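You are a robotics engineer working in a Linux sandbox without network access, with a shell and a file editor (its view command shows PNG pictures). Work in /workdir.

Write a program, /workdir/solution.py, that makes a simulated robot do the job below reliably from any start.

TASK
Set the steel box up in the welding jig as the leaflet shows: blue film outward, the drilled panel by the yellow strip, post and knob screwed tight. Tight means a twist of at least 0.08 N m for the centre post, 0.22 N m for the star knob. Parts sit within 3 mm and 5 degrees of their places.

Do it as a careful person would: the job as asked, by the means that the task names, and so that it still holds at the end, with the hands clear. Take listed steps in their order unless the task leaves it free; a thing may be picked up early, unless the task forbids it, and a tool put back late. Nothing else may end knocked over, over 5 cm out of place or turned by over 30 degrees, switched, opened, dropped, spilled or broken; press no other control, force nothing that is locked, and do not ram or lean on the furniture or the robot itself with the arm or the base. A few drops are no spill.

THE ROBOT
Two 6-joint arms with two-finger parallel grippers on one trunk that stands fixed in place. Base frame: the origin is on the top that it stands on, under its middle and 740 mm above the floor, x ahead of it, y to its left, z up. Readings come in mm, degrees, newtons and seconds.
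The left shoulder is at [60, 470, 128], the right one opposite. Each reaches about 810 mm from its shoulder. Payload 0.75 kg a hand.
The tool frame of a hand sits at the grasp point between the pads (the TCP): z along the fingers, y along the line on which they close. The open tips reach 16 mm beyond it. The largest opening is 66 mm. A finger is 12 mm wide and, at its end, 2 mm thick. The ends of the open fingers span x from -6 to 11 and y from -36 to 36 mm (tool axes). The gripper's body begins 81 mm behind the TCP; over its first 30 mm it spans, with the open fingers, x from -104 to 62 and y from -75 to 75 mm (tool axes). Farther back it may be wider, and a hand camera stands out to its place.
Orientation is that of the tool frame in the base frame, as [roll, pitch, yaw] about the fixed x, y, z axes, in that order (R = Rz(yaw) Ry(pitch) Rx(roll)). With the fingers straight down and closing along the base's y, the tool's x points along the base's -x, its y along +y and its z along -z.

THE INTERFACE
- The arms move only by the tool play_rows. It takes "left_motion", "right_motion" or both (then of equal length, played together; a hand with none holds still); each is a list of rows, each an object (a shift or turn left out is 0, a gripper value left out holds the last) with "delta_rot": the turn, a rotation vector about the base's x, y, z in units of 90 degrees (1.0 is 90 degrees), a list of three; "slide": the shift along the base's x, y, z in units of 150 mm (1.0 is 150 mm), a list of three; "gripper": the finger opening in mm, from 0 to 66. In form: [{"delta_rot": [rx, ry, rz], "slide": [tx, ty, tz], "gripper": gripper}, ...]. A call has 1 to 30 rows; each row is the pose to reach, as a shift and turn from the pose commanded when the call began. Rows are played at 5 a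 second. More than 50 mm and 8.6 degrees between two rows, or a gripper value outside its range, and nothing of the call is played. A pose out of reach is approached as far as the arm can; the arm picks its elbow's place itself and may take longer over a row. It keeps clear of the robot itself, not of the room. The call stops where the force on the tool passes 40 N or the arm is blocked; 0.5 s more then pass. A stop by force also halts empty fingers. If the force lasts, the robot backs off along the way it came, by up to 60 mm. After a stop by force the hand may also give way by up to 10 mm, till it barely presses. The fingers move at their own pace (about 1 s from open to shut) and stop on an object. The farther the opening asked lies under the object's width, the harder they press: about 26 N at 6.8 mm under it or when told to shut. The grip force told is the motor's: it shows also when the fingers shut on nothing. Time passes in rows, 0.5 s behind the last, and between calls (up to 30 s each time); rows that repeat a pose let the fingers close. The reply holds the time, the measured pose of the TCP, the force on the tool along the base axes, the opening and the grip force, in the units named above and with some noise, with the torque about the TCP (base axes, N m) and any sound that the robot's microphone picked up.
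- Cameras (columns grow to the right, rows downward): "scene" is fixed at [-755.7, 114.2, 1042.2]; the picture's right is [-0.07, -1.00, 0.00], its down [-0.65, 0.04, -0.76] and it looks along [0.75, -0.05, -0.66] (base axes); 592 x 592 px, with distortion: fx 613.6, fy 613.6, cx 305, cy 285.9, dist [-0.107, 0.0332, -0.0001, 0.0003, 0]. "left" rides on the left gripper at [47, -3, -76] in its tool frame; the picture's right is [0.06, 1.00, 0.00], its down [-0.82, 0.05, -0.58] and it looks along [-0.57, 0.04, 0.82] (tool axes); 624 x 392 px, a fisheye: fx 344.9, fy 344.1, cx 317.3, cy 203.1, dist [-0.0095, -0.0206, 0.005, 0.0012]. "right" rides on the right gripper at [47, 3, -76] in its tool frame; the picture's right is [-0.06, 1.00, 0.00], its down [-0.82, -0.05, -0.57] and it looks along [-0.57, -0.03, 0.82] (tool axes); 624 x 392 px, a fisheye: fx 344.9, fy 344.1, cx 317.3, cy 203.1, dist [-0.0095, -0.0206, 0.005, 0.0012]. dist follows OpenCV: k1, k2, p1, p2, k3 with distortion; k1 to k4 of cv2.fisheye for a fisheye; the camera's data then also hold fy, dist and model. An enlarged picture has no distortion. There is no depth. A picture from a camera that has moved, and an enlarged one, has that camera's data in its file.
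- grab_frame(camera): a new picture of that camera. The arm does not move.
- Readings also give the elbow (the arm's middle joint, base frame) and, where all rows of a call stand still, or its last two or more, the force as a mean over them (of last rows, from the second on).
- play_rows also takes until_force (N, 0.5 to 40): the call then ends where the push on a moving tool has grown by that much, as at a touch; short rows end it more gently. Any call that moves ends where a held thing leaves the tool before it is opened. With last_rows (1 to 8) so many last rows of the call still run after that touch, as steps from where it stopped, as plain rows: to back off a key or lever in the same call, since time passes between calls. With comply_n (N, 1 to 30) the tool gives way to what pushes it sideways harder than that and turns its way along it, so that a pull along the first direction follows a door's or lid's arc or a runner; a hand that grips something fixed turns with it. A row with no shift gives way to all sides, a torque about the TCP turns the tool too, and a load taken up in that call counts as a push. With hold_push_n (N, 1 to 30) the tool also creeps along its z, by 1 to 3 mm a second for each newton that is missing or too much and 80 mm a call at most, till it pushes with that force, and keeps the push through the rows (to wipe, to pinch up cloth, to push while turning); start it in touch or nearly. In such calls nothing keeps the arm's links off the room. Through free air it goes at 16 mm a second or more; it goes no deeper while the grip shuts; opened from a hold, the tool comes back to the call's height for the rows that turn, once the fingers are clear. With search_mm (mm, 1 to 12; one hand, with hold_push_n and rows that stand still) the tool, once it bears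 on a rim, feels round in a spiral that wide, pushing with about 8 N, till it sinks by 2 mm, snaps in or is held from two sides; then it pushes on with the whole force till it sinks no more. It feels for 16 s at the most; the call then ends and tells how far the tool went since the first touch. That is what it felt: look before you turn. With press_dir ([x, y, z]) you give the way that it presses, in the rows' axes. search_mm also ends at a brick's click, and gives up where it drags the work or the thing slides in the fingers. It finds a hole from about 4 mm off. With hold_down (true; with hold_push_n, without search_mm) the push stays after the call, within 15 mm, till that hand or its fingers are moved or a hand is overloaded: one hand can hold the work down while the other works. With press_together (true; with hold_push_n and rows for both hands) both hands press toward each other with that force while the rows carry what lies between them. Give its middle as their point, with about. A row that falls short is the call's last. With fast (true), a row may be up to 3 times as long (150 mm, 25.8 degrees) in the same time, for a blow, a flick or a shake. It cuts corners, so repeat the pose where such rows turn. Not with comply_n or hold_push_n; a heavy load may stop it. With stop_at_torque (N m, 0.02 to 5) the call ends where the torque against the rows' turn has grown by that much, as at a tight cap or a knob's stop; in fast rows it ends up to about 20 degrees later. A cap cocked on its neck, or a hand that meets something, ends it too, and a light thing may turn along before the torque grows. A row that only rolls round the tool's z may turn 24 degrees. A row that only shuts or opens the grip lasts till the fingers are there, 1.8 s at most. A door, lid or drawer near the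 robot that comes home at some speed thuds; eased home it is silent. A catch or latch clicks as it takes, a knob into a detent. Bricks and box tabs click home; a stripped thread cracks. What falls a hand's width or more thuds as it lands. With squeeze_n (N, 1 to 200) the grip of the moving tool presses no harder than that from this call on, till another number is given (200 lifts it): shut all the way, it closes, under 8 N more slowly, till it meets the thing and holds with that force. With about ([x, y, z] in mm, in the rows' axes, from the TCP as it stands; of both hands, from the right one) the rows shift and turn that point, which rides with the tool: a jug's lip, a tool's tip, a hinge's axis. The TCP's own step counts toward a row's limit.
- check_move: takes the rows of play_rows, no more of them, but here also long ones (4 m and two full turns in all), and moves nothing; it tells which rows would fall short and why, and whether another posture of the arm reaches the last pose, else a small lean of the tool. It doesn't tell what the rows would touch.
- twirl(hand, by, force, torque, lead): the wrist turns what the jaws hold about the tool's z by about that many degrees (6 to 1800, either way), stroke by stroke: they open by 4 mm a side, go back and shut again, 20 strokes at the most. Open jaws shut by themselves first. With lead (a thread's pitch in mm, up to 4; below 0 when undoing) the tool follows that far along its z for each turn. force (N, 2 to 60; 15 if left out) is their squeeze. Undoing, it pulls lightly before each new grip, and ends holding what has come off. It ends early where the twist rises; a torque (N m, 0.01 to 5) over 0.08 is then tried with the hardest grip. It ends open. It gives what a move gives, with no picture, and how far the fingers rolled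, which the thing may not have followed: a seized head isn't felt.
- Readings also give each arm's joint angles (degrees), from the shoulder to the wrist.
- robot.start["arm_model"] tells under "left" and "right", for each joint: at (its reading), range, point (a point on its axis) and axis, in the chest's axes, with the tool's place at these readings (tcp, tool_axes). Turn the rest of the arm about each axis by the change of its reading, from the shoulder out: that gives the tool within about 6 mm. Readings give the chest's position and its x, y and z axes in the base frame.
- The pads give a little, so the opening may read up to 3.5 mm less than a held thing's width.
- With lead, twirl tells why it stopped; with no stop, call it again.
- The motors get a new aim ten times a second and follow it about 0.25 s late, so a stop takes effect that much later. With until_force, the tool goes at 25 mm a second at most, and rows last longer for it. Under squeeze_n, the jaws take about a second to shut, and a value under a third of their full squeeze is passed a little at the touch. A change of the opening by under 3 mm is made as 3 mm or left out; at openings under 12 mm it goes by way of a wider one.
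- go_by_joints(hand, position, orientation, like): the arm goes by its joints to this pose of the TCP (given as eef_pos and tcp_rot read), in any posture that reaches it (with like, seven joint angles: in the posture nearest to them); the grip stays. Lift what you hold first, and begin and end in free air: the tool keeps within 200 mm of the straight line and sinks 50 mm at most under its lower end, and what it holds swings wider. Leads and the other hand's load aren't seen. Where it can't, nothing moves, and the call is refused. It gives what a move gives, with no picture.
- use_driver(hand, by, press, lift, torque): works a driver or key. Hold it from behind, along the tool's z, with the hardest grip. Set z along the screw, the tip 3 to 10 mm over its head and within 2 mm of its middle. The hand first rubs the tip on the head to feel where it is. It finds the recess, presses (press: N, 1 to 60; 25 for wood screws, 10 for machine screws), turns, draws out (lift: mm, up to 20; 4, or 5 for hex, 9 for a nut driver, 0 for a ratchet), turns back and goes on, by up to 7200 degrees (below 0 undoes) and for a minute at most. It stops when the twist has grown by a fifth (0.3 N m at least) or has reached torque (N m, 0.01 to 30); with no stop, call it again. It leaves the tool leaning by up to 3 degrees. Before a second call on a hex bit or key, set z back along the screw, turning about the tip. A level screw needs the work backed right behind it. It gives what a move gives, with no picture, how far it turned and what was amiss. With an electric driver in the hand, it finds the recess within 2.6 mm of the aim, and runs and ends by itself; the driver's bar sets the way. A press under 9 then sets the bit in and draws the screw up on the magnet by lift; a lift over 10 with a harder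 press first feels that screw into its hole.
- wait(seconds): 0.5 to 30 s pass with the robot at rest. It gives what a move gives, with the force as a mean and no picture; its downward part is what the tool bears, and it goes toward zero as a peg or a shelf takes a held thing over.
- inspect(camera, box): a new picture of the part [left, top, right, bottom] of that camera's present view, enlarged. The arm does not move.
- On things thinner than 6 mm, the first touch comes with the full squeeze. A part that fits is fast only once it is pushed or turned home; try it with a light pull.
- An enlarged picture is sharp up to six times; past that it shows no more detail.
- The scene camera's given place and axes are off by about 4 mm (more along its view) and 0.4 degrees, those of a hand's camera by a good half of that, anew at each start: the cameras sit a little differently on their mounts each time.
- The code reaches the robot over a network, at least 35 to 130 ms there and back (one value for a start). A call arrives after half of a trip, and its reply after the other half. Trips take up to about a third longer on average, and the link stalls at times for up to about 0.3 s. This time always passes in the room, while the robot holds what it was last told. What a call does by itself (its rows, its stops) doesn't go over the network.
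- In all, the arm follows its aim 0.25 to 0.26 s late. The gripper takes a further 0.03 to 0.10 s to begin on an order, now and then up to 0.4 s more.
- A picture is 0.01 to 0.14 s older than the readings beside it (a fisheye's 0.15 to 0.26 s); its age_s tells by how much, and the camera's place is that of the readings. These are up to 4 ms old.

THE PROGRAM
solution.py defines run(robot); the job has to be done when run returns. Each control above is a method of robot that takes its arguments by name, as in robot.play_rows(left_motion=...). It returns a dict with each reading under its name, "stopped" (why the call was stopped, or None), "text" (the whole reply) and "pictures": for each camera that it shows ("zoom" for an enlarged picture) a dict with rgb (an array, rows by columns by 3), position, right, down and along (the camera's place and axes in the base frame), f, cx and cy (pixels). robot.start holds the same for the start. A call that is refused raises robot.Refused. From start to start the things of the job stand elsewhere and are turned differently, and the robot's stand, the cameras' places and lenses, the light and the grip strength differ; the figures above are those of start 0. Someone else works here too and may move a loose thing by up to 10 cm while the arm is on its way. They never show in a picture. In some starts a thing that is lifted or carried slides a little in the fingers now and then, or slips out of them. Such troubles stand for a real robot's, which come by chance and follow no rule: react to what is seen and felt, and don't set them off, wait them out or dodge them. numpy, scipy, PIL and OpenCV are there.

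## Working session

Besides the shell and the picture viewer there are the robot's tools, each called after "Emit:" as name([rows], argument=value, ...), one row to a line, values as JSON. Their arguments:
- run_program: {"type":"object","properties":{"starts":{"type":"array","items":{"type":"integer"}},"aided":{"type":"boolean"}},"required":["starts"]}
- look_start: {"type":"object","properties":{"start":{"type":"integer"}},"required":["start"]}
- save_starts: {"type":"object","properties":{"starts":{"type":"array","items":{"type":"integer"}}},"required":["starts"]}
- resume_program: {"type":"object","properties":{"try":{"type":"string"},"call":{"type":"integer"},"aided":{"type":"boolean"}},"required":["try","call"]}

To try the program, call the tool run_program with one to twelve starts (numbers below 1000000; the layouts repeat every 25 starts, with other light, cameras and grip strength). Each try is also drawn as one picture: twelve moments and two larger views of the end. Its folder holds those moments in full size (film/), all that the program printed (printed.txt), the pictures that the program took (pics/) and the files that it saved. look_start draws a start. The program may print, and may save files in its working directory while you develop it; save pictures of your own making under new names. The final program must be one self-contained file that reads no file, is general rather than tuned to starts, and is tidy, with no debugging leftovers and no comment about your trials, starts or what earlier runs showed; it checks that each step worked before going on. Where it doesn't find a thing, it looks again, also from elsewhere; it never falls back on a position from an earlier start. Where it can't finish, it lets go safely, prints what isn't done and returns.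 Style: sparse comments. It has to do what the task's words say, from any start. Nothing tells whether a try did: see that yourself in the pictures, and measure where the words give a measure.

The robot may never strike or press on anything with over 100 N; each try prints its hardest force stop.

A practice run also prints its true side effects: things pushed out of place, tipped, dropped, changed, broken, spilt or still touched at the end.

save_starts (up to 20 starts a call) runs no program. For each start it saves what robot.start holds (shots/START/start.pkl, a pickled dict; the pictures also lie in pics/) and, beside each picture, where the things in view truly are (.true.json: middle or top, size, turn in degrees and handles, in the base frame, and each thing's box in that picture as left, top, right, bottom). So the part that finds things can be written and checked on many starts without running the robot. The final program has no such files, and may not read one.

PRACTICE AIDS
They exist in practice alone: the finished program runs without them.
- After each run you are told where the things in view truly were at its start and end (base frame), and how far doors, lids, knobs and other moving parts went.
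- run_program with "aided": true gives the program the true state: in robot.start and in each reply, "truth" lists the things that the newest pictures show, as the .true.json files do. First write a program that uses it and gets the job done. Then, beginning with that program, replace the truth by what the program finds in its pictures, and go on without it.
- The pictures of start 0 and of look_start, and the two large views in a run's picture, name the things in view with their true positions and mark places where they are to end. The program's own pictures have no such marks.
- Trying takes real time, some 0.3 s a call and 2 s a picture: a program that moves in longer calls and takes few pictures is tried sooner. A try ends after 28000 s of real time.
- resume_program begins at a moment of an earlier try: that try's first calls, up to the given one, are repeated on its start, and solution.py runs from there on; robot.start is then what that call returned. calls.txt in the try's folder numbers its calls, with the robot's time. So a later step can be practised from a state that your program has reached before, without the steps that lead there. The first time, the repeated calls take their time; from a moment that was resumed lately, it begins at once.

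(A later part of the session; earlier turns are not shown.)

```bash
cd /workdir; cat src/l_hands.py src/j_plan.py
```

```text
class Handler(Scout):
    """Takes parts and sets them down."""

    PROBES = ((0, 0), (0, 0), (0, 0.9), (0, -0.9), (1.2, 0), (-1.2, 0))

    def __init__(self, robot):
        super().__init__(robot)
        self.planner = Planner(self.arm, self.world)
        self.width, self.clear, self.misses, self.bound_for = 0.0, 0.0, 0, None

    @property
    def tip(self):
        """The foot of the held part in the tool's frame."""
        return inv(self.G)[:3, 3]

    def approach(self, part, seats):
        """Stand off a part, with a plan to take it for the first of these seats that it can be brought to."""
        arm, planner = self.arm, self.planner
        turns, looks = [0, 70], 0
        for _ in range(24):
            if part.T is None:
                self.seek(part)
            plan = next(filter(None, (planner.choose(part, seat) for seat in seats())), None)
            if plan is None and turns:
                self.look_closely(part, turns.pop(0))
                continue
            if plan is None:
                self.world.lose(part)
                raise Trouble("the %s cannot be taken where it lies" % part.name)
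            T = part.T @ plan.G
            say('plan', part, 'cost %.1f width %d opening %d lean %d' % (plan.cost, plan.grip.width, plan.opening, lean(T)), 'BOLD %.1f' % plan.grip.cost if plan.seat.manner is BOLD else '', arm.joints(T))  #dev
            if not self.go(planner.standoff(T), plan.opening, [T]):
                planner.shun(T)
                continue
            if self.review(arm.look(), part) and (gap(part.T @ plan.G, T) < vec(8 + looks, 5 + 2 * looks)).all():
                around = self.world.surroundings(part)
                cost, opening = planner.taking(part, part.T @ plan.G, plan.grip.width, around, plan.seat.manner)
                if cost < math.inf:
                    return plan._replace(opening=opening)
            looks += 1
            if looks > 6:
                break
        raise Trouble("the %s is not where it was seen" % part.name)

    def take(self, part, seats):
        arm = self.arm
        _, self.bound_for, grip, G, opening = self.approach(part, seats)
        T = part.T @ G
        part.T, G = T @ inv(grip.G), grip.G
        lift = self.planner.lift(part)
        self.planner.shun(T, 1.5)
        arm.fix_aim()
        arm.line(backed(T, 24), grip=opening)
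        arm.settle(backed(T, 22), Z * TIPS, (0.8, 0.8, 1.5, 1, 1, 1))
        free = all(arm.creep(backed(T, back), Z * TIPS, (0.5, 0.5, 0.5, 0.8, 0.8, 1)) for back in (10, 0))
        if free:
            arm.settle(T, Z * TIPS, (0.8, 0.8, 0.8, 1.2, 1.2, 1.2), 5)
        if norm(arm.miss(T, Z * TIPS)[:3]) > (4.5 if free else 2.5):
            raise Trouble("the fingers met something on their way to the %s" % part.name)
        say('at grip', arm.miss(T, Z * TIPS))  #dev
        self.width = arm.grip(0)
        say('gripped', self.width, arm.miss(T, Z * TIPS))  #dev
        if not grip.width - 4.5 < self.width < grip.width + grip.play:
            arm.grip(opening)
            raise Trouble("the %s was missed" % part.name)
        self.planner.shunned.pop()
        self.held, self.width, part.base = part, max(grip.width, self.width), None
        slid = inv(part.T @ G) @ arm.T
        self.G = G @ pose(slid[:3, 3] * (1, 0, 1), rot(rotvec(slid[:3, :3]) * Y))
        arm.load = part.mass
        T = arm.T
        self.clear = T[2, 3] + lift
        if not arm.line(shifted(T, Z * lift), 7):
            raise Trouble("the %s does not come free" % part.name)
        say('lifted', arm.miss(shifted(T, Z * lift), Z * TIPS), arm.opening)  #dev

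    def destination(self, seats):
        """The first of these seats that the held part can be brought to, and the number of its pose."""
        obstacles = self.world.obstacles(self.held)
        for seat in seats:
            cost, k = self.planner.placing(self.held, self.G, self.width, seat, obstacles)
            if cost < math.inf:
                return seat, k
        raise Trouble("the %s cannot be set down as it is held" % self.held.name)

    def sight(self, seat):
        """Measure where the seat is and how the part sits in the fingers."""
        views, afar = [self.arm.look()], self.held in self.world.panels and seat.base is self.world.jig
        if seat.base:
            self.anchor(views[0], seat.base)
        if not (afar and self.fit_in_hand(views + self.from_afar()) or self.fit_in_hand(views)) and seat.base:
            raise Trouble("the %s does not show in the fingers" % self.held.name)

    def lower(self, at, end):
        """Go down in short strokes to a height, or till the part bears on something; the height that was reached."""
        arm, tip = self.arm, self.tip
        height = -arm.miss(at(0), tip)[2]
        for _ in range(8):
            step = (height - end) / max(1, math.ceil((height - end) / 10))
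            free = arm.creep(at(height - step), tip, (0.45, 0.45, 0.8, 0.5, 0.5, 25 / self.held.radius))
            height = -arm.miss(at(0), tip)[2]
            if not free or height < end + 2:
                break
        return height

    def enter(self, seat, k, gate):
        """Thread the held part through a gate, feeling about for it if it catches."""
        arm, part = self.arm, self.held
        within = (0.4, 0.4, 1.2, 0.8, 0.8, min(0.8, 25 / part.radius))
        for aside in self.PROBES:
            def at(rise):
                return seat.over(k, rise, aside) @ self.G

            if gap(arm.T, at(gate + 3))[0] > 8:
                arm.line(at(gate + 5), 9)
            arm.settle(at(gate + 3), self.tip, within)
            self.sight(seat)
            arm.settle(at(gate + 3), self.tip, within)
            say('at gate', gate, aside, arm.miss(at(gate + 3), self.tip))  #dev
            height = self.lower(at, max(gate - 6, -1))
            if height < max(gate - 3, 1.5):
                return at, height
            arm.line(shifted(arm.T, Z * 6))
        raise Trouble("the %s does not go in" % part.name)

    def insert(self, seat, k):
        """Bring the held part into a seat."""
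        arm, part = self.arm, self.held

        def at(rise, aside=0.0):
            return seat.over(k, rise, (0, aside)) @ self.G

        if not self.go(at(seat.hover, seat.bulge), beyond=[at(0)]):
            self.planner.shun(at(0))
            raise Trouble("there is no way to the place of the %s" % part.name)
        self.clear = arm.T[2, 3]
        arm.fix_aim()
        self.sight(seat)
        if seat.bulge:
            arm.settle(at(74, seat.bulge), self.tip, (0.8, 0.8, 2, 1, 1, 1))
            arm.line(at(seat.gates[0] + 5, seat.bulge), 7)
        way, height = at, seat.hover
        for gate in seat.gates:
            way, height = self.enter(seat, k, gate)
        if height > 30 or not seat.gates:
            arm.line(way(9), 9)
            height = 9.0
        if height > 0.5:
            height = self.lower(way, -1 if seat.base else -3)
        if seat.base:
            if part not in (self.world.ring, self.world.washer):
                self.sight(seat)
            say('landed', round(height, 1), deviation(arm.T @ inv(self.G), seat.goal(k)))  #dev
            self.check_landing(seat, k)

    def check_landing(self, seat, k):
        """Make sure that the held part has gone home. If not, its tilt may tell which way to shift the next try."""
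        part, landed = self.held, self.arm.T @ inv(self.G)
        far, turn = gap(landed, seat.goal(k))
        turn = turn if part.period >= 180 else angle(landed[:3, 2], Z)
        home, trim = far < 3.5 and turn < 3.5, 0 * Z
        if part in self.world.panels:
            # An end that lies too far out rides high on a corner foot of the jig, or slips askew past it.
            off, rise = deviation(landed, seat.goal(k)), landed[2, 0] * part.skin[:, 0].max()
            askew = abs(off[0]) > 2 and abs(off[5]) > 1.1
            home = far < 6 and off[2] + abs(rise) < 6 and not askew
            trim = -np.clip(off[0] if askew else rise / 3, -1.1, 1.1) * seat.goal(k)[:3, 0]
        elif part is self.world.cover:
            # The higher lip rides on a panel.
            home = home and turn < 2.3
            trim = -1.3 * unit(landed[:3, 2] * (1, 1, 0))
        seat.trim = 0 * Z if home else 0.6 * seat.trim + trim
        if not home:
            raise Trouble("the %s does not go home" % part.name)

    def release(self):
        arm, part = self.arm, self.held
        part.T = arm.T @ inv(self.G)
        arm.grip(min(66, self.width + 10))
        self.held, arm.load = None, 0.0
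        T = part.T @ self.G
        arm.line(backed(T, 20), 7)
        arm.line(self.planner.standoff(T))

    def recover(self):
        """After a mishap, get the hand clear and find out what became of the part in it."""
        arm, part = self.arm, self.held
        if part and arm.grip(0) < self.width / 2.5:
            part.T = arm.T @ inv(self.G)
            self.world.lose(part)
            self.held, arm.load = None, 0.0
            arm.grip(min(66, self.width + 10))
        say('recover', arm.opening, bool(self.held))  #dev
        with contextlib.suppress(Trouble):
            if not self.held and arm.T[2, 3] < 170:
                arm.line(backed(arm.T, 20), 7)
            arm.line(raised(arm.T, self.clear if self.held else min(arm.T[2, 3] + 30, 200), arm.shoulder), 7)
        arm.fix_aim()
        if self.held:
            self.fit_in_hand([arm.look()])

    def withdraw(self):
        """Put down whatever is still held, and take the hand up and clear."""
        arm = self.arm
        with contextlib.suppress(Trouble):
            if self.held:
                self.insert(*self.destination(self.planner.stopovers(self.held)))
                self.release()
        with contextlib.suppress(Trouble):
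            if self.held:
                arm.line(shifted(arm.T, -Z * self.held.lowest(arm.T @ inv(self.G))), 5, until_force=8)
        arm.grip(66 if arm.T[2, 3] > 160 else max(arm.opening, self.width + 10))
        with contextlib.suppress(Trouble):
            arm.line(raised(arm.T, 260, arm.shoulder))


def lean(T):
    return angle(T[:3, 2], -Z)


def backed(T, distance):
    return T @ pose(-Z * distance)


def leans(poses, grips):
    """The tool's lean for each grip on a part in each of these poses."""
    return np.degrees(np.arccos(np.clip(-np.array([g.G[:3, 2] for g in grips]) @ np.array(poses)[:, 2, :3].T, -1, 1)))


Manner = collections.namedtuple("Manner", "steepest give step spin worst spots spares")
Plan = collections.namedtuple("Plan", "cost seat grip G opening")
CAREFUL = Manner(steepest=61, give=0.0, step=7.5, spin=15, worst=2, spots=3, spares=((16, 0), (9, 0.7)))
BOLD = Manner(steepest=71, give=3.5, step=2.5, spin=5, worst=9, spots=7, spares=((16, 0), (9, 0.7), (34, 0.7)))


class Seat:
    """Where a part is to go: poses on a base, and the heights over them at which it has to enter something."""

    def __init__(self, base, poses, gates=(), hover=None, bulge=0.0, steepest=53, manner=CAREFUL):
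        self.base, self.poses, self.gates, self.bulge, self.manner = base, poses, gates, bulge, manner
        self.hover = hover or max(gates, default=0) + 22
        self.steepest = steepest if base else manner.steepest
        self.trim = np.zeros(3)

    def goal(self, k):
        return self.poses[k] if self.base is None else self.base.T @ self.poses[k]

    def over(self, k, rise, aside=(0, 0)):
        return shifted(self.goal(k) @ pose((*aside, 0)), Z * rise + self.trim)


class Planner:
    """Weighs holds and places by the arm's reach and the room round the hand."""

    STANDOFF = 50.0

    def __init__(self, arm, world):
        self.arm, self.world = arm, world
        self.shunned = []

    def shun(self, T, penalty=4.0):
        """Make a pose dearer; from a penalty of 4 on it is not tried again."""
        self.shunned.append((T, penalty))

    def hopeful(self, poses, steepest):
        """A quick test of many tool poses for their lean, the arm's length and the table."""
        wrists = poses[..., :3, 3] - HAND * poses[..., :3, 2] - self.arm.shoulder
        lowest = (poses[..., 2, :3] @ CORNERS.T).min(-1) + poses[..., 2, 3]
        return ((poses[..., 2, 2] < -math.cos(math.radians(steepest))) & (lowest > -2)
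                & (np.linalg.norm(wrists, axis=-1) < UPPER + FORE + 20))

    def strain(self, poses, obstacles, opening, load, give):
        """How awkward it is to go through these poses; infinite where it cannot be done."""
        balls, reach, room, postures = hand_points(opening, give), 30.0, 25.0, []
        for T in poses:
            room = min(room, obstacles.around(T, balls, limit=25))
            if room < 6.2:
                return math.inf
            postures.append(self.arm.model.joints(T, load))
            reach = min(reach, slack(postures[-1]))
            if reach < 0.3:
                return math.inf
        if np.ptp(postures, axis=0).max() > 40 or obstacles.around_arm(postures[0], self.arm.shoulder) < 10:
            return math.inf
        penalty = sum(penalty for T, penalty in self.shunned if (gap(poses[0], T) < vec(12, 7)).all())
        bend = 0.5 * (40 / postures[0][2]) ** 2 + (max(0, postures[0][2] - 125) / 14) ** 2
        return bend + 5 / (1.5 + reach) + 3 / (room - 5) + (lean(poses[0]) / 40) ** 2 + (penalty if penalty < 4 else math.inf)

    def standoff(self, T):
        return shifted(backed(T, self.STANDOFF), Z * lean(T) / 4)

    def lift(self, part):
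        """How far a part has to go straight up to be free of the others."""
        post = self.world.post
        aside = norm((part.centre - self.world.jig.centre)[:2])
        if part in self.world.panels and aside < 110:
            return 85.0
        return max(25.0, apply(post.T, Z * 125)[2] - part.T[2, 3]) if post.base and aside < 8 else 25.0

    def taking(self, part, T, width, obstacles, manner):
        """The cost of taking a part with the tool at T, and the opening to come with."""
        if slack(self.arm.model.joints(shifted(T, Z * 25), part.mass)) > 0:
            way = [T, backed(T, 12), backed(T, 25), self.standoff(T)]
            for spare, extra in manner.spares:
                opening = min(66.0, width + spare)
                cost = self.strain(way, obstacles, opening, 0.0, manner.give)
                if cost < math.inf:
                    return cost + extra, opening
        return math.inf, 66.0

    def placing(self, part, G, width, seat, obstacles):
        """The cost of the best of a seat's poses for a part held in this way, and that pose's number."""
        poses = np.array([seat.goal(k) @ G for k in range(len(seat.poses))])
        opening, options = min(66.0, width + 8), [(math.inf, 0)]
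        for k in np.flatnonzero(self.hopeful(poses, seat.steepest + 2)):
            T = poses[k]
            if (lean(T) / 40) ** 2 + 0.6 < min(options)[0]:
                if seat.base is None:
                    # Where the fingers reach the table first, the part is let go that little above it.
                    T = shifted(T, Z * np.clip(1.5 - apply(T, hand_points(opening)[:, :3])[:, 2].min(), 0, 4))
                way = [T, backed(T, 20), self.standoff(T), shifted(T, Z * 15), shifted(T, Z * seat.hover)]
                options.append((self.strain(way, obstacles, opening, part.mass, seat.manner.give), k))
        return min(options)

    def takes_well(self, part, T, grips, useful, most):
        """Whether a part that lay at T could be taken by a useful one of these grips, at a bearable cost."""
        here, part.T = part.T, T
        around = self.world.surroundings(part)
        part.T = here
        poses = T @ part.spins() @ np.array([g.G for g in grips])[:, None]
        return any(useful(i) and self.taking(part, poses[i, j], grips[i].width, around, CAREFUL)[0] < most
                   for i, j in sorted(np.argwhere(self.hopeful(poses, 56)), key=lambda ij: poses[tuple(ij)][2, 2]))

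    def stopovers(self, part, goal=None, count=None):
        """Seats where a part can be taken anew for its goal, in the first so many of its rests; then with less room to spare."""
        w = self.world
        if part in w.panels:
            yield Seat(w.rack, [slot @ pose(R=rz(a)) for slot in w.free_slots() for a in (0, 180)], (18,), hover=95)
            return
        spots, obstacles, grips = w.bare_spots(part), w.obstacles(part), part.grips(CAREFUL)

        def serving(R):
            T = part.lying(R, Z)
            return [g for g in grips if lean(T @ g.G) < 56 and min(apply(T @ g.G, PALM)[:, 2]) > 9]

        @functools.cache
        def reaches_goal(i):
            return not goal or self.placing(part, upright[i].G, upright[i].width, goal, obstacles)[0] < 8

        upright = serving(UPRIGHT)
        for manner, (R, _) in itertools.product((CAREFUL, BOLD), part.rests[:count]):
            poses = [part.lying(rz(a) @ R, spot) for spot in spots[:manner.spots] for a in ANY_WAY]
            poses = [P for P in poses if obstacles.around(P, with_radius(part.skin, 0), table=False) > 12]
            if R is UPRIGHT:
                poses = [P for P in poses if self.takes_well(part, P, upright, reaches_goal, 4.5 if manner is CAREFUL else 8)]
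            elif manner is CAREFUL:
                onward = serving(ON_SIDE) if R[2, 2] < -0.2 else upright
                poses = [P for P in poses if self.takes_well(part, P, onward, lambda i: True, 6)]
            spins = part.spins()[:1] if R is UPRIGHT else part.spins()[::3]
            yield Seat(None, [P @ S for P in poses for S in spins], manner=manner)

    def choose(self, part, seat):
        """The best plan to take a part for a seat, with G the tool's pose on the part as it lies; or None."""
        around, without = self.world.surroundings(part), self.world.obstacles(part)
        grips, spins = part.grips(seat.manner), part.spins(seat.manner.spin)
        if not seat.poses:
            return None
        holds = spins @ np.array([g.coming for g in grips])[:, None]
        first = np.where(self.hopeful(part.T @ holds, seat.manner.steepest), leans(part.T @ spins, grips), math.inf)
        last = leans([seat.goal(k) for k in range(len(seat.poses))], grips).min(1)
        ends = [g.cost for g in grips] + np.where(last > seat.steepest, math.inf, (last / 40) ** 2)
        bounds = ends + (first.min(1) / 40) ** 2 + 1.2
        plan = Plan(math.inf, seat, None, None, None)
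        for i in np.argsort(bounds):
            if bounds[i] >= plan.cost:
                break
            grip = grips[i]
            cost, opening, j = min((*self.taking(part, part.T @ holds[i, j], grip.width, around, seat.manner), j)
                                   for j in np.flatnonzero(first[i] < math.inf))
            if cost + ends[i] + 0.6 < plan.cost:
                cost += grip.cost + self.placing(part, grip.G, grip.width, seat, without)[0]
                plan = min(plan, Plan(cost, seat, grip, holds[i, j], opening), key=lambda p: p.cost)
        return plan if plan.grip else None
```

```bash
cd /workdir; cat src/d_things.py src/i_world.py
```

```text
ANY_WAY = range(0, 360, 15)
UPRIGHT, ON_SIDE, ON_END, OVERTURNED = np.eye(3), rot(X * 90), rot(Y * 90), rot(X * 180)


class Thing:
    """Rests are the ways a thing can lie, the handiest first, each with the turn after which it looks the same again."""

    def __init__(self, name, shape, colour=None, rests=((UPRIGHT, 180),), T=None):
        self.name, self.shape, self.colour, self.rests, self.T = name, shape, colour, rests, T
        self.base, self.last, self.relaid = None, None, False
        self.skin = shape.skin(6.0)
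        self.middle = (self.skin.min(0) + self.skin.max(0)) / 2
        self.radius = float(np.linalg.norm(self.skin - self.middle, axis=1).max())

    @property
    def centre(self):
        return apply(self.T, self.middle)

    def askew(self, T):
        """By how much its axis leans more than in the nearest rest."""
        return min((angle(T[:3, 2], Z) - angle(R[:, 2], Z) for R, _ in self.rests), key=abs)

    def lowest(self, T):
        return float(apply(T, self.skin)[:, 2].min())

    def lying(self, R, place, level=0.0):
        """The pose with these axes in which the thing touches a level, with its middle over a place."""
        return pose((*(place[:2] - (R @ self.middle)[:2]), level - (self.skin @ R[2]).min()), R)


Grip = collections.namedtuple("Grip", "G coming width play cost")


class Handle:
    """Two faces to pinch, with the tips so deep past their middle. The cost says how much less sure than others the hold is.
    Fingers that come askew turn the part as they shut."""

    def __init__(self, middle, across, width, depth, cost=0.0, flips=(1,), skew=0.0):
        self.middle, self.across, self.depth, self.flips = vec(*middle), across, depth, flips
        self.width, self.cost, self.skew = width, cost, skew

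    def grips(self, step):
        """Holds from all directions square to the closing line; G is the tool's pose in the part's frame."""
        turns = Rotation.from_rotvec(np.outer(np.arange(0, 360, step), self.across), degrees=True).as_matrix()
        for flip in self.flips:
            for R in turns @ np.stack([np.cross(flip * self.across, Z), flip * self.across, Z], 1):
                G = pose(self.middle - R @ (PAD, 0, TIPS - self.depth), R)
                yield Grip(G, turned(G, rz(self.skew), self.middle), self.width, 2.5 + abs(self.skew) / 2, self.cost)


class Part(Thing):
    def __init__(self, name, shape, colour, mass, handles, rests, period=360):
        super().__init__(name, shape, colour, rests)
        self.mass, self.handles, self.period = mass, handles, period

    def spins(self, step=15):
        """The turns about its axis that leave it the same."""
        return np.array([pose(R=rz(a)) for a in range(0, 360, max(step, self.period))])

    @property
    def rest(self):
        """The number of the rest that is most like its pose."""
        return int(np.argmin([min(angle((self.T @ S)[2, :3], R[2]) for S in self.spins()) for R, _ in self.rests]))

    def grips(self, manner):
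        return [grip for handle in self.handles if handle.cost < manner.worst for grip in handle.grips(manner.step)]


def new_post():
    handles = [Handle((0, 0, 56), Y, 16, 9), Handle((0, 0, 50), Y, 16, 3.5, 1)]
    return Part("centre post", make_post(), "grey", 0.13, handles, [(UPRIGHT, 1), (ON_END, 360)], 1)


def new_disc(name, colour, mass, outer, mouth, height):
    handles = [Handle((0, 0, height / 2 + 1 + rise), Y, 2 * outer, 4, 0.3 * rise) for rise in range(4)]
    handles += [Handle((0, 0, height - rise), Y, 2 * outer, 3, 3) for rise in (1, 2.5)]
    return Part(name, make_disc(outer, mouth, height), colour, mass, handles, [(UPRIGHT, 1)], 1)


def new_block():
    both = (1, -1)
    handles = [Handle((0, -11.5, 19.5), Y, 18, 6, 0, both), Handle((0, -11.5, 22), Y, 18, 6, 0.5, both),
               Handle((0, -6, 12), X, 56, 7, 1.5, both), Handle((0, -11.5, 17), X, 56, 7, 1.5, both),
               Handle((0, -8, 6), X, 56, 4, 1.9, both), Handle((0, 0, 5), Y, 41, 3, 1.9, both)]
    handles += [Handle((x, -11.5, 22), Y, 18, 6, 2 + abs(x) / 15 + abs(skew) / 8, both, skew)
                for x in (0, -15, 15) for skew in (0, -12, 12, -24, 24)]
    rests = [UPRIGHT, ON_SIDE, ON_END, ON_END.T, OVERTURNED, rot(X * -142)]
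    return Part("slotted block", make_block(), "red", 0.09, handles, [(R, 360) for R in rests])


def new_panel(name, half, drilled=False):
    handles = [Handle((x, 0, 63), Y, 2, 8, abs(x) / 20, (1, -1)) for x in (0, -20, 20)]
    return Part(name, make_panel(half, drilled), "blue", half * 0.0022, handles, [(ON_SIDE, 180)])


def new_cover():
    handles = [Handle((0, 0, 19.5 + rise), rz(a) @ Y, 24, 7, cost) for a in ANY_WAY for rise, cost in ((0, 0), (3, 0.5), (5, 2))]
    return Part("cover", make_cover(), "grey", 0.36, handles, [(UPRIGHT, 180)], 180)


def new_knob():
    handles = [Handle((0, 0, 17.5), X, 40, 6), Handle((0, 0, 17.5), Y, 33.5, 6, 1), Handle((0, 0, 15.5), X, 40, 3, 1)]
    rests = [(UPRIGHT, 60), (rot(X * 55.5), 360), (ON_SIDE, 360), (OVERTURNED, 60)]
    return Part("star knob", make_knob(), "black", 0.04, handles, rests, 60)


def loft(sections, step):
    """Points on the skin of a body given as rectangles (z, x0, x1, y0, y1), with its first end."""
    points = []
    for a, b in zip(sections, sections[1:]):
        for z, x0, x1, y0, y1 in np.linspace(a, b, 1 + math.ceil(abs(a[0] - b[0]) / step)):
            x, y = np.meshgrid(np.linspace(x0, x1, 1 + math.ceil((x1 - x0) / step)),
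                               np.linspace(y0, y1, 1 + math.ceil((y1 - y0) / step)))
            skin = np.ones(x.shape, bool)
            skin[1:-1, 1:-1] = not points
            points.append(np.stack([x[skin], y[skin], 0 * x[skin] + z], 1))
    return np.vstack(points)


def with_radius(P, r):
    return np.hstack([P, np.full((len(P), 1), r)])


FINGER = np.vstack([loft([(16, -3, 7.2, 0, 2), (-2, -9, 13, 1.5, 10)], 4.5),
                    loft([(-7, -11, 15, 2, 12.5), (-38, -22, 26, 4, 27), (-66, -20, 22, 5, 27)], 9)])
PALM = np.vstack([loft([(-73, -27, 27, -78, 78), (-105, -30, 30, -78, 78)], 10),
                  loft([(-115, -30, 30, -30, 30), (-170, -35, 35, -35, 35)], 18),
                  loft([(-81, -104, -55, -24, 24), (-135, -104, -55, -24, 24)], 12),
                  loft([(-105, -45, -35, -15, 15), (-135, -45, -35, -15, 15)], 10),
                  loft([(-71, 48, 55, -12, 9), (-83, 39, 63, -12, 9), (-98, 30, 52, -12, 9)], 7)])
CORNERS = PALM[ConvexHull(PALM).vertices]
NIMBLE = 5.0


@functools.lru_cache(64)
def hand_points(opening, give=0.0):
    """Balls that make up the hand; the fingers may come nearer to things than the rest."""
    finger = FINGER + Y * opening / 2
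    return np.vstack([with_radius(np.vstack([finger, finger * (1, -1, 1)]), -NIMBLE), with_radius(PALM, -give)])


class World:
    """What is known to stand on the table."""

    def __init__(self, arm):
        self.arm = arm
        trunk, foot, (x, y) = Shape(), Shape(), arm.shoulder[:2]
        trunk.drums += [(0, 0, 50, 0, 110), (0, 0, 28, 0, 1100)]
        foot.drums += [(x, y, 105, 0, 25), (x, y, 62, 0, 150)]
        self.trunk, self.foot = Thing("trunk", trunk, T=np.eye(4)), Thing("foot", foot, T=np.eye(4))
        self.jig, self.leaflet = Thing("jig", make_jig()), Thing("leaflet", make_leaflet())
        self.rack, self.board = Thing("panel rack", make_rack()), Thing("peg board", make_board(), "tan")
        self.post, self.cover, self.knob = new_post(), new_cover(), new_knob()
        self.ring = new_disc("purge ring", "ochre", 0.1, 21, 10.45, 14)
        self.washer = new_disc("washer", "white", 0.02, 15, 5.85, 10)
        self.blocks = [new_block() for _ in range(4)]
        self.drilled, self.plain = new_panel("drilled panel", 75, True), new_panel("long panel", 75)
        self.short = [new_panel("short panel", 50) for _ in range(2)]
        self.panels = [self.drilled, self.plain] + self.short
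        self.parts = [self.post, self.ring, *self.blocks, *self.panels, self.cover, self.washer, self.knob]
        self.ground = [vec(x, y), vec(x, -y)]

    def known(self, *skip):
        things = [self.trunk, self.jig, self.leaflet, self.rack, self.board] + self.parts
        return [t for t in things if t.T is not None and t not in skip]

    def stack(self, base):
        """The jig or the rack, with the parts in it."""
        return [base] + [p for p in self.parts if p.base is base]

    def group(self, base):
        return Group([(t.shape, inv(base.T) @ t.T) for t in self.stack(base)])

    def move(self, base, T):
        D = T @ inv(base.T)
        for thing in self.stack(base):
            thing.T = D @ thing.T

    def lose(self, thing):
        thing.last, thing.T, thing.base, thing.relaid = thing.T, None, None, False

    def free_slots(self):
        taken = [apply(inv(self.rack.T), p.centre)[0] for p in self.stack(self.rack)[1:]]
        return [pose((x, 0, 10), rz(90)) for x in RACK_SLOTS if all(abs(x - t) > 20 for t in taken)]

    def obstacles(self, *skip):
        return Obstacles(self.known(*skip), self.foot)

    def surroundings(self, part):
        """Everything, with the table at the height at which a part is seen to lie on it."""
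        low = part.lowest(part.T)
        return Obstacles(self.known(), self.foot, low * (abs(low) < 2.5))

    def screens(self, *skip):
        return [(t.shape, t.T) for t in self.known(*skip) + [self.foot]]

    def tops(self, thing):
        """What a thing may come to lie on, with the heights."""
        tops = [(self.board, 12.0), (self.jig, FEET + PLATE)] + [(self.cover, FEET + PLATE + 77)] * bool(self.cover.base)
        return [(base, top) for base, top in tops if base.T is not None and base is not thing]

    def levels(self, spot, thing):
        """The heights of what a thing near this spot may lie on."""
        levels = [0.0]
        for base, top in self.tops(thing):
            beyond = (np.abs(apply(inv(base.T), spot)) - base.skin.max(0))[:2].max()
            levels = levels * int(beyond > -25) + [top] * int(beyond < 15)
        return levels

    def bare_spots(self, part):
        """Places with room between things that were seen on the table, the handiest first."""
        table, obstacles = cv2.convexHull(np.float32(self.ground)), self.obstacles(part)
        options, spots = [], []
        for distance, bearing in itertools.product(range(270, 601, 30), range(-70, 41, 4)):
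            spot = self.arm.shoulder * (1, 1, 0) + rz(bearing) @ X * distance
            room = obstacles.distance(vec(*spot[:2], 15, 0.7 * part.radius)[None], table=False, limit=110)
            if room > 12 and cv2.pointPolygonTest(table, (float(spot[0]), float(spot[1])), True) > 0:
                options.append((abs(distance - 390) / 5 + max(0, -45 - bearing) - room, spot))
        for _, spot in sorted(options, key=lambda o: o[0]):
            spots += [spot] * all(norm(spot - other) > 80 for other in spots)
        return spots


class Obstacles:
    def __init__(self, things, foot, table=0.0):
        self.table = table
        frames, halves, rounds = [], [], []
        for thing in things + [foot]:
            for T, half, is_round in thing.shape.solids:
                frames.append(thing.T @ T)
                halves.append(half)
                rounds.append(is_round)
        frames = np.array(frames)
        self.R, self.centre, self.half, self.round = frames[:, :3, :3], frames[:, :3, 3], np.array(halves), np.array(rounds)
        self.extent = (np.abs(self.R) @ self.half[..., None])[..., 0]
        self.foreign = np.arange(len(frames)) < len(frames) - len(foot.shape.drums)

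    def distance(self, balls, table=True, among=True, limit=40.0):
        """The least gap between the balls and anything else, up to a limit."""
        P, r = balls[:, :3], balls[:, 3]
        least = min(limit, float((P[:, 2] - r).min()) - self.table) if table else limit
        reach = self.extent + limit + r.max()
        near = ((self.centre - reach < P.max(0)) & (self.centre + reach > P.min(0))).all(1) & among
        for k in np.flatnonzero(near):
            close = (np.abs(P - self.centre[k]) < reach[k]).all(1)
            if close.any():
                Q = np.abs((P[close] - self.centre[k]) @ self.R[k])
                if self.round[k]:
                    Q = np.stack([np.hypot(Q[:, 0], Q[:, 1]), 0 * Q[:, 0], Q[:, 2]], 1)
                Q -= self.half[k]
                d = np.linalg.norm(np.maximum(Q, 0), axis=1) + np.minimum(Q.max(1), 0)
                least = min(least, float((d - r[close]).min()))
        return least

    def around(self, T, balls, **options):
        return self.distance(np.hstack([apply(T, balls[:, :3]), balls[:, 3:]]), **options)

    def around_arm(self, q, shoulder):
        points = chain(q, shoulder)[0]
        links = [with_radius(np.linspace(points[1], points[2], 9)[2:], 42),
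                 with_radius(np.linspace(points[2], points[3], 9), 48)]
        return self.distance(np.vstack(links), among=self.foreign)


def raised(T, height, shoulder):
    """The pose at least so high, drawn in where the arm is too short for it."""
    T = shifted(T, Z * max(0.0, height - T[2, 3]))
    w = T[:3, 3] - HAND * T[:3, 2] - shoulder
    room = math.sqrt(max(585 ** 2 - w[2] ** 2, 0))
    return shifted(T, -unit(w * (1, 1, 0)) * max(0.0, norm(w[:2]) - room))


def route(arm, obstacles, start, end, balls, margin=14.0):
    """Corners in joint space of a free way between two postures, or None. It also keeps over any low stray thing."""
    def clearance(q):
        T = arm.model.tool(q, arm.load)
        return vec(obstacles.around(T, balls), obstacles.around_arm(q, arm.shoulder), apply(T, balls[:, :3])[:, 2].min() - 28)

    def passable(a, b):
        n = math.ceil(max(np.abs(b - a) * (0.55, 0.55, 0.45, 0.25, 0.25, 0.15)))
        first, last = clearance(a) - 1, clearance(b) - 1
        return all((clearance(a + (b - a) * s) >= np.minimum(margin, np.minimum(first + 4 * n * s, last + 4 * n * (1 - s)))).all()
                   for s in np.random.default_rng(0).permutation(np.linspace(0, 1, n + 2)[1:-1]))

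    def over(q, height):
        return backward(raised(forward(q, arm.shoulder), height, arm.shoulder), arm.shoulder)

    def hub(q, height):
        middle = backward(pose(arm.shoulder * (1, 1, 0) + (320, 0, height), downward(0)), arm.shoulder)
        return vec(q[0], *middle[1:5], q[5])

    ways = [[]]
    for height in (110, 140, 175, 215, 260, 330):
        a, b = over(start, height), over(end, height)
        ways += [[b], [a], [a, b]]
    for height in (215, 260, 330):
        a, b = over(start, height), over(end, height)
        ways += [[a, hub(start, height), b], [a, hub(end, height), b], [a, hub(start, height), hub(end, height), b],
                 [hub(start, height), hub(end, height)]]
    for way in ways:
        if all(slack(q) > min(1, slack(start), slack(end)) - 0.5 for q in way):
            corners = [start] + [q for q in way if min(norm(q - start), norm(q - end)) > 0.01] + [end]
            if all(clearance(q).min() >= margin for q in corners[1:-1]) and all(map(passable, corners, corners[1:])):
                return corners[1:]
    return None
```

```bash
cd /workdir; grep -n "star knob\|TROUBLE\|at gate\|anchor" runs/037_start23/say.txt | sed -n '/star knob/,$p' | tail -75 | cut -c1-220
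```

```text
617:1282 v130 review star knob(343,484,18.4 t90 y-20) 0.13 19 [2.4 -10.3 -15.8 -35.2 27.2 13.9]
622:1302 v133 found star knob(611,333,11.9 t0 y31)
623:1302 v133 plan star knob(611,333,11.9 t0 y31) cost 1.8 width 40 opening 56 lean 0  [-13.9 61.6 37.0 3.9 81.7 -133.1]
625:1312 v134 review star knob(611,333,11.9 t0 y31) 0.74 129 [1.0 -0.6 -0.5 -0.1 -0.0 -2.4]
633:1338 v135 anchor 0.83 373 [-0.2 -0.2 -0.9 -0.2 -0.3 0.1]
634:1338 v135 in hand star knob 0.82 104 [3.0 -0.1 2.2 -0.2 -16.4 -0.2]
635:1343 v136 anchor 0.93 491 [-0.3 0.2 -0.0 0.0 -0.1 0.0]
636:1343 v136 in hand star knob 0.74 61 [0.1 0.0 0.1 -0.1 -0.0 0.1]
637:1353 v136 at gate 4 0 0 [-0.6 0.1 -0.9 0.1 -0.4 0.1]
639:1360 v137 anchor 0.93 490 [0.1 -0.3 -0.1 0.0 -0.0 0.0]
640:1360 v137 in hand star knob 0.80 66 [0.2 -0.0 0.6 0.1 -4.2 0.1]
641:1364 v137 at gate 4 0 0 [0.4 -0.2 0.2 0.2 -0.3 0.1]
650:1382 v138 anchor 0.90 548 [-0.3 0.3 -0.2 -0.1 -0.1 0.0]
651:1382 v138 in hand star knob 0.82 67 [0.0 0.1 0.0 0.2 -0.0 0.0]
652:1386 v138 at gate 4 0 0.90 [0.1 -0.0 -1.0 -0.1 0.5 0.2]
661:1401 v139 anchor 0.89 540 [0.1 0.1 -0.4 -0.1 -0.1 0.1]
662:1401 v139 in hand star knob 0.82 67 [-0.1 0.0 -0.0 0.3 -0.0 0.2]
663:1411 v139 at gate 4 0 -0.90 [0.7 0.8 -0.3 -0.1 -0.2 -0.0]
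672:1422 v140 anchor 0.87 527 [1.2 -1.0 -1.0 -0.3 -0.2 0.1]
673:1422 v140 in hand star knob 0.77 63 [-0.1 0.0 -0.1 0.3 -0.1 -0.0]
674:1426 v140 at gate 4 1.20 0 [-0.1 0.4 -0.1 0.4 0.3 -0.2]
677:1433 v141 anchor 0.91 540 [-0.2 0.3 -0.1 -0.1 -0.1 0.0]
678:1433 v141 in hand star knob 0.79 65 [0.1 -0.1 0.0 0.3 0.0 0.2]
679:1436 v141 at gate 4 -1.20 0 [0.1 -0.1 0.0 -0.5 0.4 -0.2]
688:1447 v141 TROUBLE the star knob does not go in
690:1449 v142 in hand star knob 0.78 64 [-0.0 0.1 -0.0 0.1 -0.0 -0.0]
692:1461 v143 in hand star knob 0.77 115 [-4.7 0.1 0.3 -0.9 20.1 -0.1]
695:1470 v143 plan star knob(562,268,9.3 t0 y-164) cost 1.3 width 40 opening 56 lean 0  [-21.7 54.7 50.6 3.8 75.1 -125.0]
697:   TRUTH star knob [564.0 280.0 12.0] y77 t0
698:1471 v144 review star knob(562,268,9.3 t0 y-164) 0.59 103 [-0.0 0.9 1.9 0.0 0.1 -0.3]
700:1471 v144 found star knob(562,267,11.2 t0 y15)
701:1471 v144 plan star knob(562,267,11.2 t0 y15) cost 1.3 width 40 opening 56 lean 0  [-21.8 54.7 50.2 4.0 75.4 -124.8]
703:1486 v145 review star knob(562,267,11.2 t0 y15) 0.63 110 [-0.3 -0.2 0.2 -0.0 -0.0 -0.0]
711:1511 v146 anchor 0.80 367 [0.1 -0.1 -0.2 0.0 0.1 0.0]
712:1511 v146 in hand star knob 0.81 105 [3.0 -0.1 2.4 -0.4 -17.1 -0.1]
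713:1520 v147 anchor 0.93 491 [-0.2 -0.0 -0.1 -0.0 -0.1 0.1]
714:1520 v147 in hand star knob 0.80 66 [-0.0 0.1 1.1 0.3 -4.6 0.4]
715:1522 v147 at gate 4 0 0 [-0.2 0.0 -0.6 -0.1 -0.0 0.2]
718:1531 v148 anchor 0.87 529 [-0.3 0.2 -0.4 -0.1 -0.1 0.1]
719:1531 v148 in hand star knob 0.78 64 [0.1 0.0 0.0 0.4 0.0 0.3]
720:1531 v148 at gate 4 0 0 [0.0 0.0 -0.8 -0.4 0.5 0.4]
729:1545 v149 anchor 0.89 539 [0.2 -0.0 -0.3 -0.1 -0.1 0.1]
730:1545 v149 in hand star knob 0.80 66 [-0.0 0.1 -0.0 0.5 -0.0 -0.0]
731:1545 v149 at gate 4 0 0.90 [-0.1 -0.1 0.2 -0.6 -0.1 -0.3]
740:1563 v150 anchor 0.91 543 [-0.2 0.0 -0.4 -0.1 -0.1 0.0]
741:1563 v150 in hand star knob 0.80 66 [-0.1 0.0 -0.0 0.3 -0.0 0.1]
742:1568 v150 at gate 4 0 -0.90 [-0.1 0.2 0.6 -0.5 -0.3 0.0]
751:1581 v151 anchor 0.89 537 [-0.4 -0.1 -0.4 -0.1 -0.1 0.1]
752:1581 v151 in hand star knob 0.79 65 [0.1 0.0 0.0 0.2 0.0 -0.0]
753:1581 v151 at gate 4 1.20 0 [-0.0 -0.1 0.7 -0.6 -0.1 0.2]
762:1598 v152 anchor 0.90 553 [-0.1 0.2 -0.3 -0.1 -0.1 0.1]
763:1598 v152 in hand star knob 0.80 66 [0.0 0.0 -0.0 0.1 -0.0 0.2]
764:1608 v152 at gate 4 -1.20 0 [0.8 0.9 -0.6 -0.8 -0.3 -0.3]
766:1610 v152 TROUBLE the star knob does not go in
768:1612 v153 in hand star knob 0.78 64 [-0.0 -0.0 -0.0 0.0 -0.0 0.0]
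770:1624 v154 in hand star knob 0.77 114 [-4.6 0.1 -0.3 -1.0 20.5 -0.4]
774:1635 v154 plan star knob(614,333,10.6 t0 y-135) cost 1.9 width 40 opening 56 lean 0  [-14.3 62.7 35.3 4.3 82.6 152.8]
776:   TRUTH star knob [616.0 346.0 12.0] y106 t0
777:1644 v155 review star knob(614,333,10.6 t0 y-135) 0.60 106 [-0.4 1.2 0.9 -0.0 0.0 0.0]
779:1644 v155 found star knob(615,332,11.4 t0 y45)
780:1644 v155 plan star knob(615,332,11.4 t0 y45) cost 1.9 width 40 opening 56 lean 0  [-14.2 62.9 34.7 3.9 82.8 152.9]
782:1657 v156 review star knob(615,332,11.4 t0 y45) 0.63 111 [0.2 -0.2 0.1 0.0 -0.0 -0.1]
790:1675 v157 anchor 0.83 379 [-0.0 -0.0 -0.4 -0.0 0.0 0.0]
791:1675 v157 in hand star knob 0.81 103 [2.0 -0.1 2.0 -0.0 -16.9 -0.3]
792:1686 v158 anchor 0.93 484 [0.1 0.1 -0.2 -0.1 -0.1 0.0]
793:1686 v158 in hand star knob 0.77 77 [-0.1 0.2 0.6 0.9 -0.8 0.5]
794:1695 v158 at gate 4 0 0 [-0.7 -0.2 0.1 0.1 0.1 0.2]
803:1707 v159 anchor 0.93 496 [0.4 0.4 0.0 0.1 -0.2 0.3]
804:1707 v159 in hand star knob 0.73 60 [0.0 0.2 0.0 0.4 -0.0 -0.2]
805:1714 v159 at gate 4 0 0 [-0.1 -0.5 -0.6 -1.1 -0.9 -0.3]
822:1733 v160 anchor 0.93 486 [-0.2 -0.3 -0.2 -0.0 -0.1 0.0]
823:1733 v160 in hand star knob 0.80 66 [0.4 -0.1 0.3 0.2 -4.1 0.1]
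825:1733 v160 TROUBLE the star knob does not go home
827:1737 v161 in hand star knob 0.80 66 [0.1 0.1 0.0 0.1 0.0 0.1]
829:1749 v162 in hand star knob 0.74 110 [-4.8 -0.1 -0.1 -0.7 20.7 -0.1]
```

```bash
cd /workdir; cat src/z_dev.py; cat sv.py; cat dev.py | head -90
```

```text
import pickle, time, traceback, sys
LOG = []
np.set_printoptions(precision=2, suppress=True, linewidth=200)
_look, _note = Arm.look, Arm.note
TAG = ['']; NOW = [0.0]; CELL = [None]; CALLS = [0]; TRUTH = []
_out = open('say.txt', 'w')
def _fmt(a):
    if isinstance(a, Thing): return a.name + ('(lost)' if a.T is None else '(%.0f,%.0f,%.1f t%.0f y%.0f)' % (*a.centre, angle(a.T[:3, 2], Z), heading(a.T[:3, 0])))
    if isinstance(a, np.ndarray): return '[' + ' '.join('%.1f' % v for v in a.ravel()) + ']'
    if isinstance(a, tuple): return ' '.join(map(_fmt, a))
    if isinstance(a, float): return '%.2f' % a
    return str(a)
def say(*a, loud=False):
    s = '%.0f v%d ' % (NOW[0], sum(e['kind'] == 'view' for e in LOG) - 1) + _fmt(a)
    _out.write(s + '\n'); _out.flush()
    if loud: print(s)
    c = CELL[0]
    if c is not None:
        for e in LOG[::-1]:
            if e['kind'] == 'view':
                if c.held and e.get('tool') is not None and gap(e['tool'], c.arm.T)[0] < 0.5: c.held.T = c.arm.T @ inv(c.G)
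                if abs(e['t'] - NOW[0]) < 0.01 or 'after' not in e: e['after'] = [None if t.T is None else t.T.copy() for t in allthings(c.world)]
                break
def allthings(w): return [w.jig, w.leaflet, w.rack, w.board] + w.parts
def keep(v, tag=None, arm=None):
    c = CELL[0]
    LOG.append(dict(kind='view', tag=tag or TAG[0], rgb=cv2.imencode('.png', v.rgb)[1], T=v.T, f=v.f, c=v.c, dist=v.dist, fisheye=v.fisheye, q=getattr(v, 'q', None), tool=getattr(v, 'tool', None),
                    given=getattr(v, 'given', None), opening=arm and arm.opening, t=NOW[0], load=arm and arm.load, G=c and c.G, held=c and c.held and c.world.parts.index(c.held),
                    before=c and [None if t.T is None else t.T.copy() for t in allthings(c.world)]))
def _look2(self, *a, **k):
    v = _look(self, *a, **k); keep(v, None, self)
    return v
def _note2(self, r):
    _note(self, r); NOW[0] = r['t']
    if self.side == 'left':
        LOG.append(dict(kind='move', tag=TAG[0], t=r['t'], q=self.q, goal=getattr(self, 'goal', None), way=getattr(self, 'way', None), bias=getattr(self, 'bias', None), load=self.load,
                        T=self.T, F=r.get('left_mean force', r['left_force']), M=r['left_moment'], opening=self.opening, grip=r['left_grip_force'], stopped=r['stopped'], text=r['text']))
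        if r['stopped'] or 'out of reach' in r['text'] or 'sound' in r['text'].lower(): say('REPLY', r['stopped'], ' | '.join(l for l in r['text'].splitlines() if not l.startswith(('left', 'right', 'chest', 't:')))[:400])
_send = Arm.send
def _send2(self, *a, **k):
    r = _send(self, *a, **k)
    if self.side == 'left' and LOG[-1]['kind'] == 'move': LOG[-1]['aim'] = self.aim; LOG[-1]['rows'] = len(a[0])
    return r
Arm.look, Arm.note, Arm.send = _look2, _note2, _send2
_init = Scout.__init__
def _init2(self, robot):
    _init(self, robot); CELL[0] = self
Scout.__init__ = _init2
def dump(**k):
    c = CELL[0]
    pickle.dump(dict(log=LOG, x=c.arm.model.x, mount=c.arm.model.mount, jig=c.world.jig.T, end=[t.T for t in allthings(c.world)], **k), open('log.pkl', 'wb'))
SEEN = []
def _watch(r):
    c = CELL[0]
    for t in r.get('truth', []):
        p = vec(*t['centre']); key = t['name']
        if c and c.held and norm(p - apply(c.arm.T @ inv(c.G), c.held.middle)) < 30 and key.split()[-1] == c.held.name.split()[-1]:
            if TAG[0] != 'screw': TRUTH.append('held %s %s y%.0f t%.0f' % (key, _fmt(p), t['yaw'], t['tilt']))
            continue
        same = [s for s in SEEN if s[0] == key]
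        if not any(norm(s[1] - p) < 1.5 and abs(wrap(s[2] - t['yaw'])) < 2 and abs(s[3] - t['tilt']) < 2 for s in same):
            SEEN[:] = [s for s in SEEN if not (s[0] == key and norm(s[1] - p) < 15)] + [(key, p, t['yaw'], t['tilt'])]
            if TAG[0] not in ('calib', ''): _out.write('   TRUTH %s %s y%.0f t%.0f\n' % (key, _fmt(p), t['yaw'], t['tilt']))
    return r
class Spy:
    def __init__(s, robot): s.r = robot
    def __getattr__(s, k):
        a = getattr(s.r, k)
        return (lambda **kw: _watch(a(**kw))) if k in ('grab_frame', 'inspect') else a
_run = run
def run(robot):
    _watch(robot.start); t0 = time.time(); _run(Spy(robot)); print('real %.0f s, sim %.0f s' % (time.time() - t0, NOW[0]))
def truth(c, part):
    r = c.robot.r.grab_frame(camera='left') if 'truth' in c.robot.start else {}
    return str([(t['centre'], t['yaw'], t['tilt']) for t in r.get('truth', []) if t['name'].split()[-1] == part.name.split()[-1]])
from dev import *
kw=eval('dict('+(sys.argv[3] if len(sys.argv)>3 else '')+')')
showviews(sys.argv[1],eval(sys.argv[2]),**kw)
import glob,json,pickle,sys,os
from PIL import Image
for _f in sorted(glob.glob('/workdir/src/[a-y]_*.py')): exec(compile(open(_f).read(),_f,'exec'))
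np.set_printoptions(precision=2,suppress=True,linewidth=200)
def loadpic(f):
    d=json.load(open(f.replace('.png','.json'))); d['rgb']=np.array(Image.open(f).convert('RGB')); return d
def save(f,im): Image.fromarray(im).save(f)
def draw(view,items,scale=1,others=()):
    im=cv2.resize(view.rgb,None,fx=scale,fy=scale,interpolation=cv2.INTER_CUBIC)
    cs,_=cv2.findContours((~view.free).astype(np.uint8),cv2.RETR_LIST,cv2.CHAIN_APPROX_SIMPLE)
    cv2.drawContours(im,[(c*scale).astype(np.int32) for c in cs],-1,(0,120,255),1)
    for it in items:
        sh,T=it[:2]; col=it[2] if len(it)>2 else (0,255,0)
        _,uv,n=outline(view,sh,T,others)
        for u in uv:
            x,y=np.round((u+0.5)*scale-0.5).astype(int); im[max(y,0):y+1+(scale>1),max(x,0):x+1+(scale>1)]=col
    return im
def grid(ims,cols,f):
    h=max(i.shape[0] for i in ims);w=max(i.shape[1] for i in ims); rows=(len(ims)+cols-1)//cols
    W=np.zeros((h*rows,w*cols,3),np.uint8)
    for k,i in enumerate(ims): W[h*(k//cols):h*(k//cols)+i.shape[0],w*(k%cols):w*(k%cols)+i.shape[1]]=i
    save(f,W)
def bundle(build,p,obs,free,iters=4,reach=2.5,sigma=(20,20,20,5,5,5),damp=2.0):
    p=dict(p)
    for it in range(iters):
        sh=build(p); alt=[build({**p,k:p[k]+1e-3}) for k in free]
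        H=np.eye(len(free))*damp; g=np.zeros(len(free)); shares=[]
        for o in obs:
            v,T=o[:2]; oth=o[2] if len(o)>2 else ()
            f=refine([v],sh,T,sigma,(3,2),oth); T=o[1]=f.T; shares.append(f.share)
            P,uv,n=outline(v,sh,T,oth)
            if len(P)<10: continue
            off,st=edge_offsets(v,uv,n,reach)
            w=np.clip((st-v.grain)/(3*v.grain),0,1)*np.maximum(1-(off/(reach*1.1))**2,0)**2; k=w.argmax(1); i=np.arange(len(P)); w=w[i,k]; off=off[i,k]
            sl=np.stack([((v.project(apply(T,P+0.05*e))-uv)*n).sum(1)/0.05 for e in np.eye(3)],1); Jp=np.hstack([sl,np.cross(P,sl)*np.pi/180])
            cols=[]
            for a in alt:
                P2,uv2,_=outline(v,a,T,oth)
                if len(P2)!=len(P) or np.abs(P2-P).max()>0.05:
                    j=((P[:,None]-P2[None])**2).sum(2).argmin(1); ok=np.abs(P2[j]-P).max(1)<0.05
                    cols.append(((uv2[j]-uv)*n).sum(1)/1e-3*ok)
                else: cols.append(((uv2-uv)*n).sum(1)/1e-3)
            Jk=np.stack(cols,1); A=Jp.T@(Jp*w[:,None])+np.diag(1/np.square(sigma)); B=Jp.T@(Jk*w[:,None]); Ai=np.linalg.inv(A)
            H+=Jk.T@(Jk*w[:,None])-B.T@Ai@B; g+=Jk.T@(w*off)-B.T@Ai@(Jp.T@(w*off))
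        d=np.linalg.solve(H,g)
        for k,x in zip(free,d): p[k]+=x
        print(it,round(np.mean(shares),3),{k:round(float(p[k]),2) for k in free})
    return p
def qof(r,side='left'):
    j=r[side+'_joint angles']; g=-1 if side=='left' else 1
    return vec(g*j[0],j[1]+CRANK,j[3]-CRANK,g*j[4],j[5],g*j[6])
def mkview(e):
    T=e['T']; v=View(dict(rgb=cv2.imdecode(e['rgb'],1),position=T[:3,3],right=T[:3,0],down=T[:3,1],along=T[:3,2],f=e['f'][0],fy=e['f'][1],cx=e['c'][0],cy=e['c'][1],dist=e['dist'],model='fisheye' if e['fisheye'] else ''))
    v.q,v.tool,v.given,v.opening,v.tag,v.t,v.e=e['q'],e['tool'],e['given'],e['opening'],e['tag'],e['t'],e; v.mask_fingers(v.tool,v.opening+1.2*(e['load']>0)); return v
def loadlog(d): return pickle.load(open(f'/workdir/runs/{d}/log.pkl','rb'))
def views(L,tag=""): return [mkview(e) for e in L['log'] if e['kind']=='view' and e['tag'].startswith(tag)]
def recal(L,vs):
    m=Calibration(vec(60,470,128)); m.x=L['x']; m.mount=L['mount']
    for v in vs:
        v.tool=m.tool(v.q,v.e['load']); v.T=v.tool@m.camera(v.given); v.mask_fingers(v.tool,v.opening)
    return vs
def over(view,items,size=400,others=(),box=None):
    x0,y0,w,h=box or (0,0,view.w,view.h); k=size/w
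    im=cv2.resize(np.ascontiguousarray(view.rgb[y0:y0+h,x0:x0+w]),None,fx=k,fy=k,interpolation=cv2.INTER_AREA if k<1 else cv2.INTER_CUBIC)
    for it in items:
        _,uv,n=outline(view,it[0],it[1],others)
        for u in uv: cv2.circle(im,tuple(int(a) for a in ((u-(x0,y0)+.5)*k-.5)*8),5,it[2] if len(it)>2 else (0,255,0),-1,cv2.LINE_AA,3)
    return im

def recal(L,vs):
    if 'newx' not in L:
        m=Calibration(vec(60,470,128)); m.mount=L['mount']; m.origin=shifted(L['jig'],Z*(FEET-L['jig'][2,3])); m.x=L['x'].copy(); m.x[30:]=0
        if L['jig'][2,3]<1:
            jig=make_jig()
            for v in views(L,'calib')[3:]+views(L,'survey'):
                f=refine([v],jig,L['jig'],LOOSE,(8,6,4,3,2))
                if f.share>.68 and f.count>150: m.learn(v.q,0,v,f)
        L['newx']=m
    m=L['newx']
    for v in vs:
        v.tool=m.tool(v.q,v.e['load']); v.T=v.tool@m.camera(v.given); v.mask_fingers(v.tool,v.opening)
    return vs

def say(*a,**k): pass
def keep(*a,**k): pass
import types
def world_at(L,e,key='after'):
    w=World(types.SimpleNamespace(shoulder=vec(60,470,128)))
    for t,T in zip([w.jig,w.leaflet,w.rack,w.board]+w.parts,e.get(key) or e['before']): t.T=T
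    return w
```

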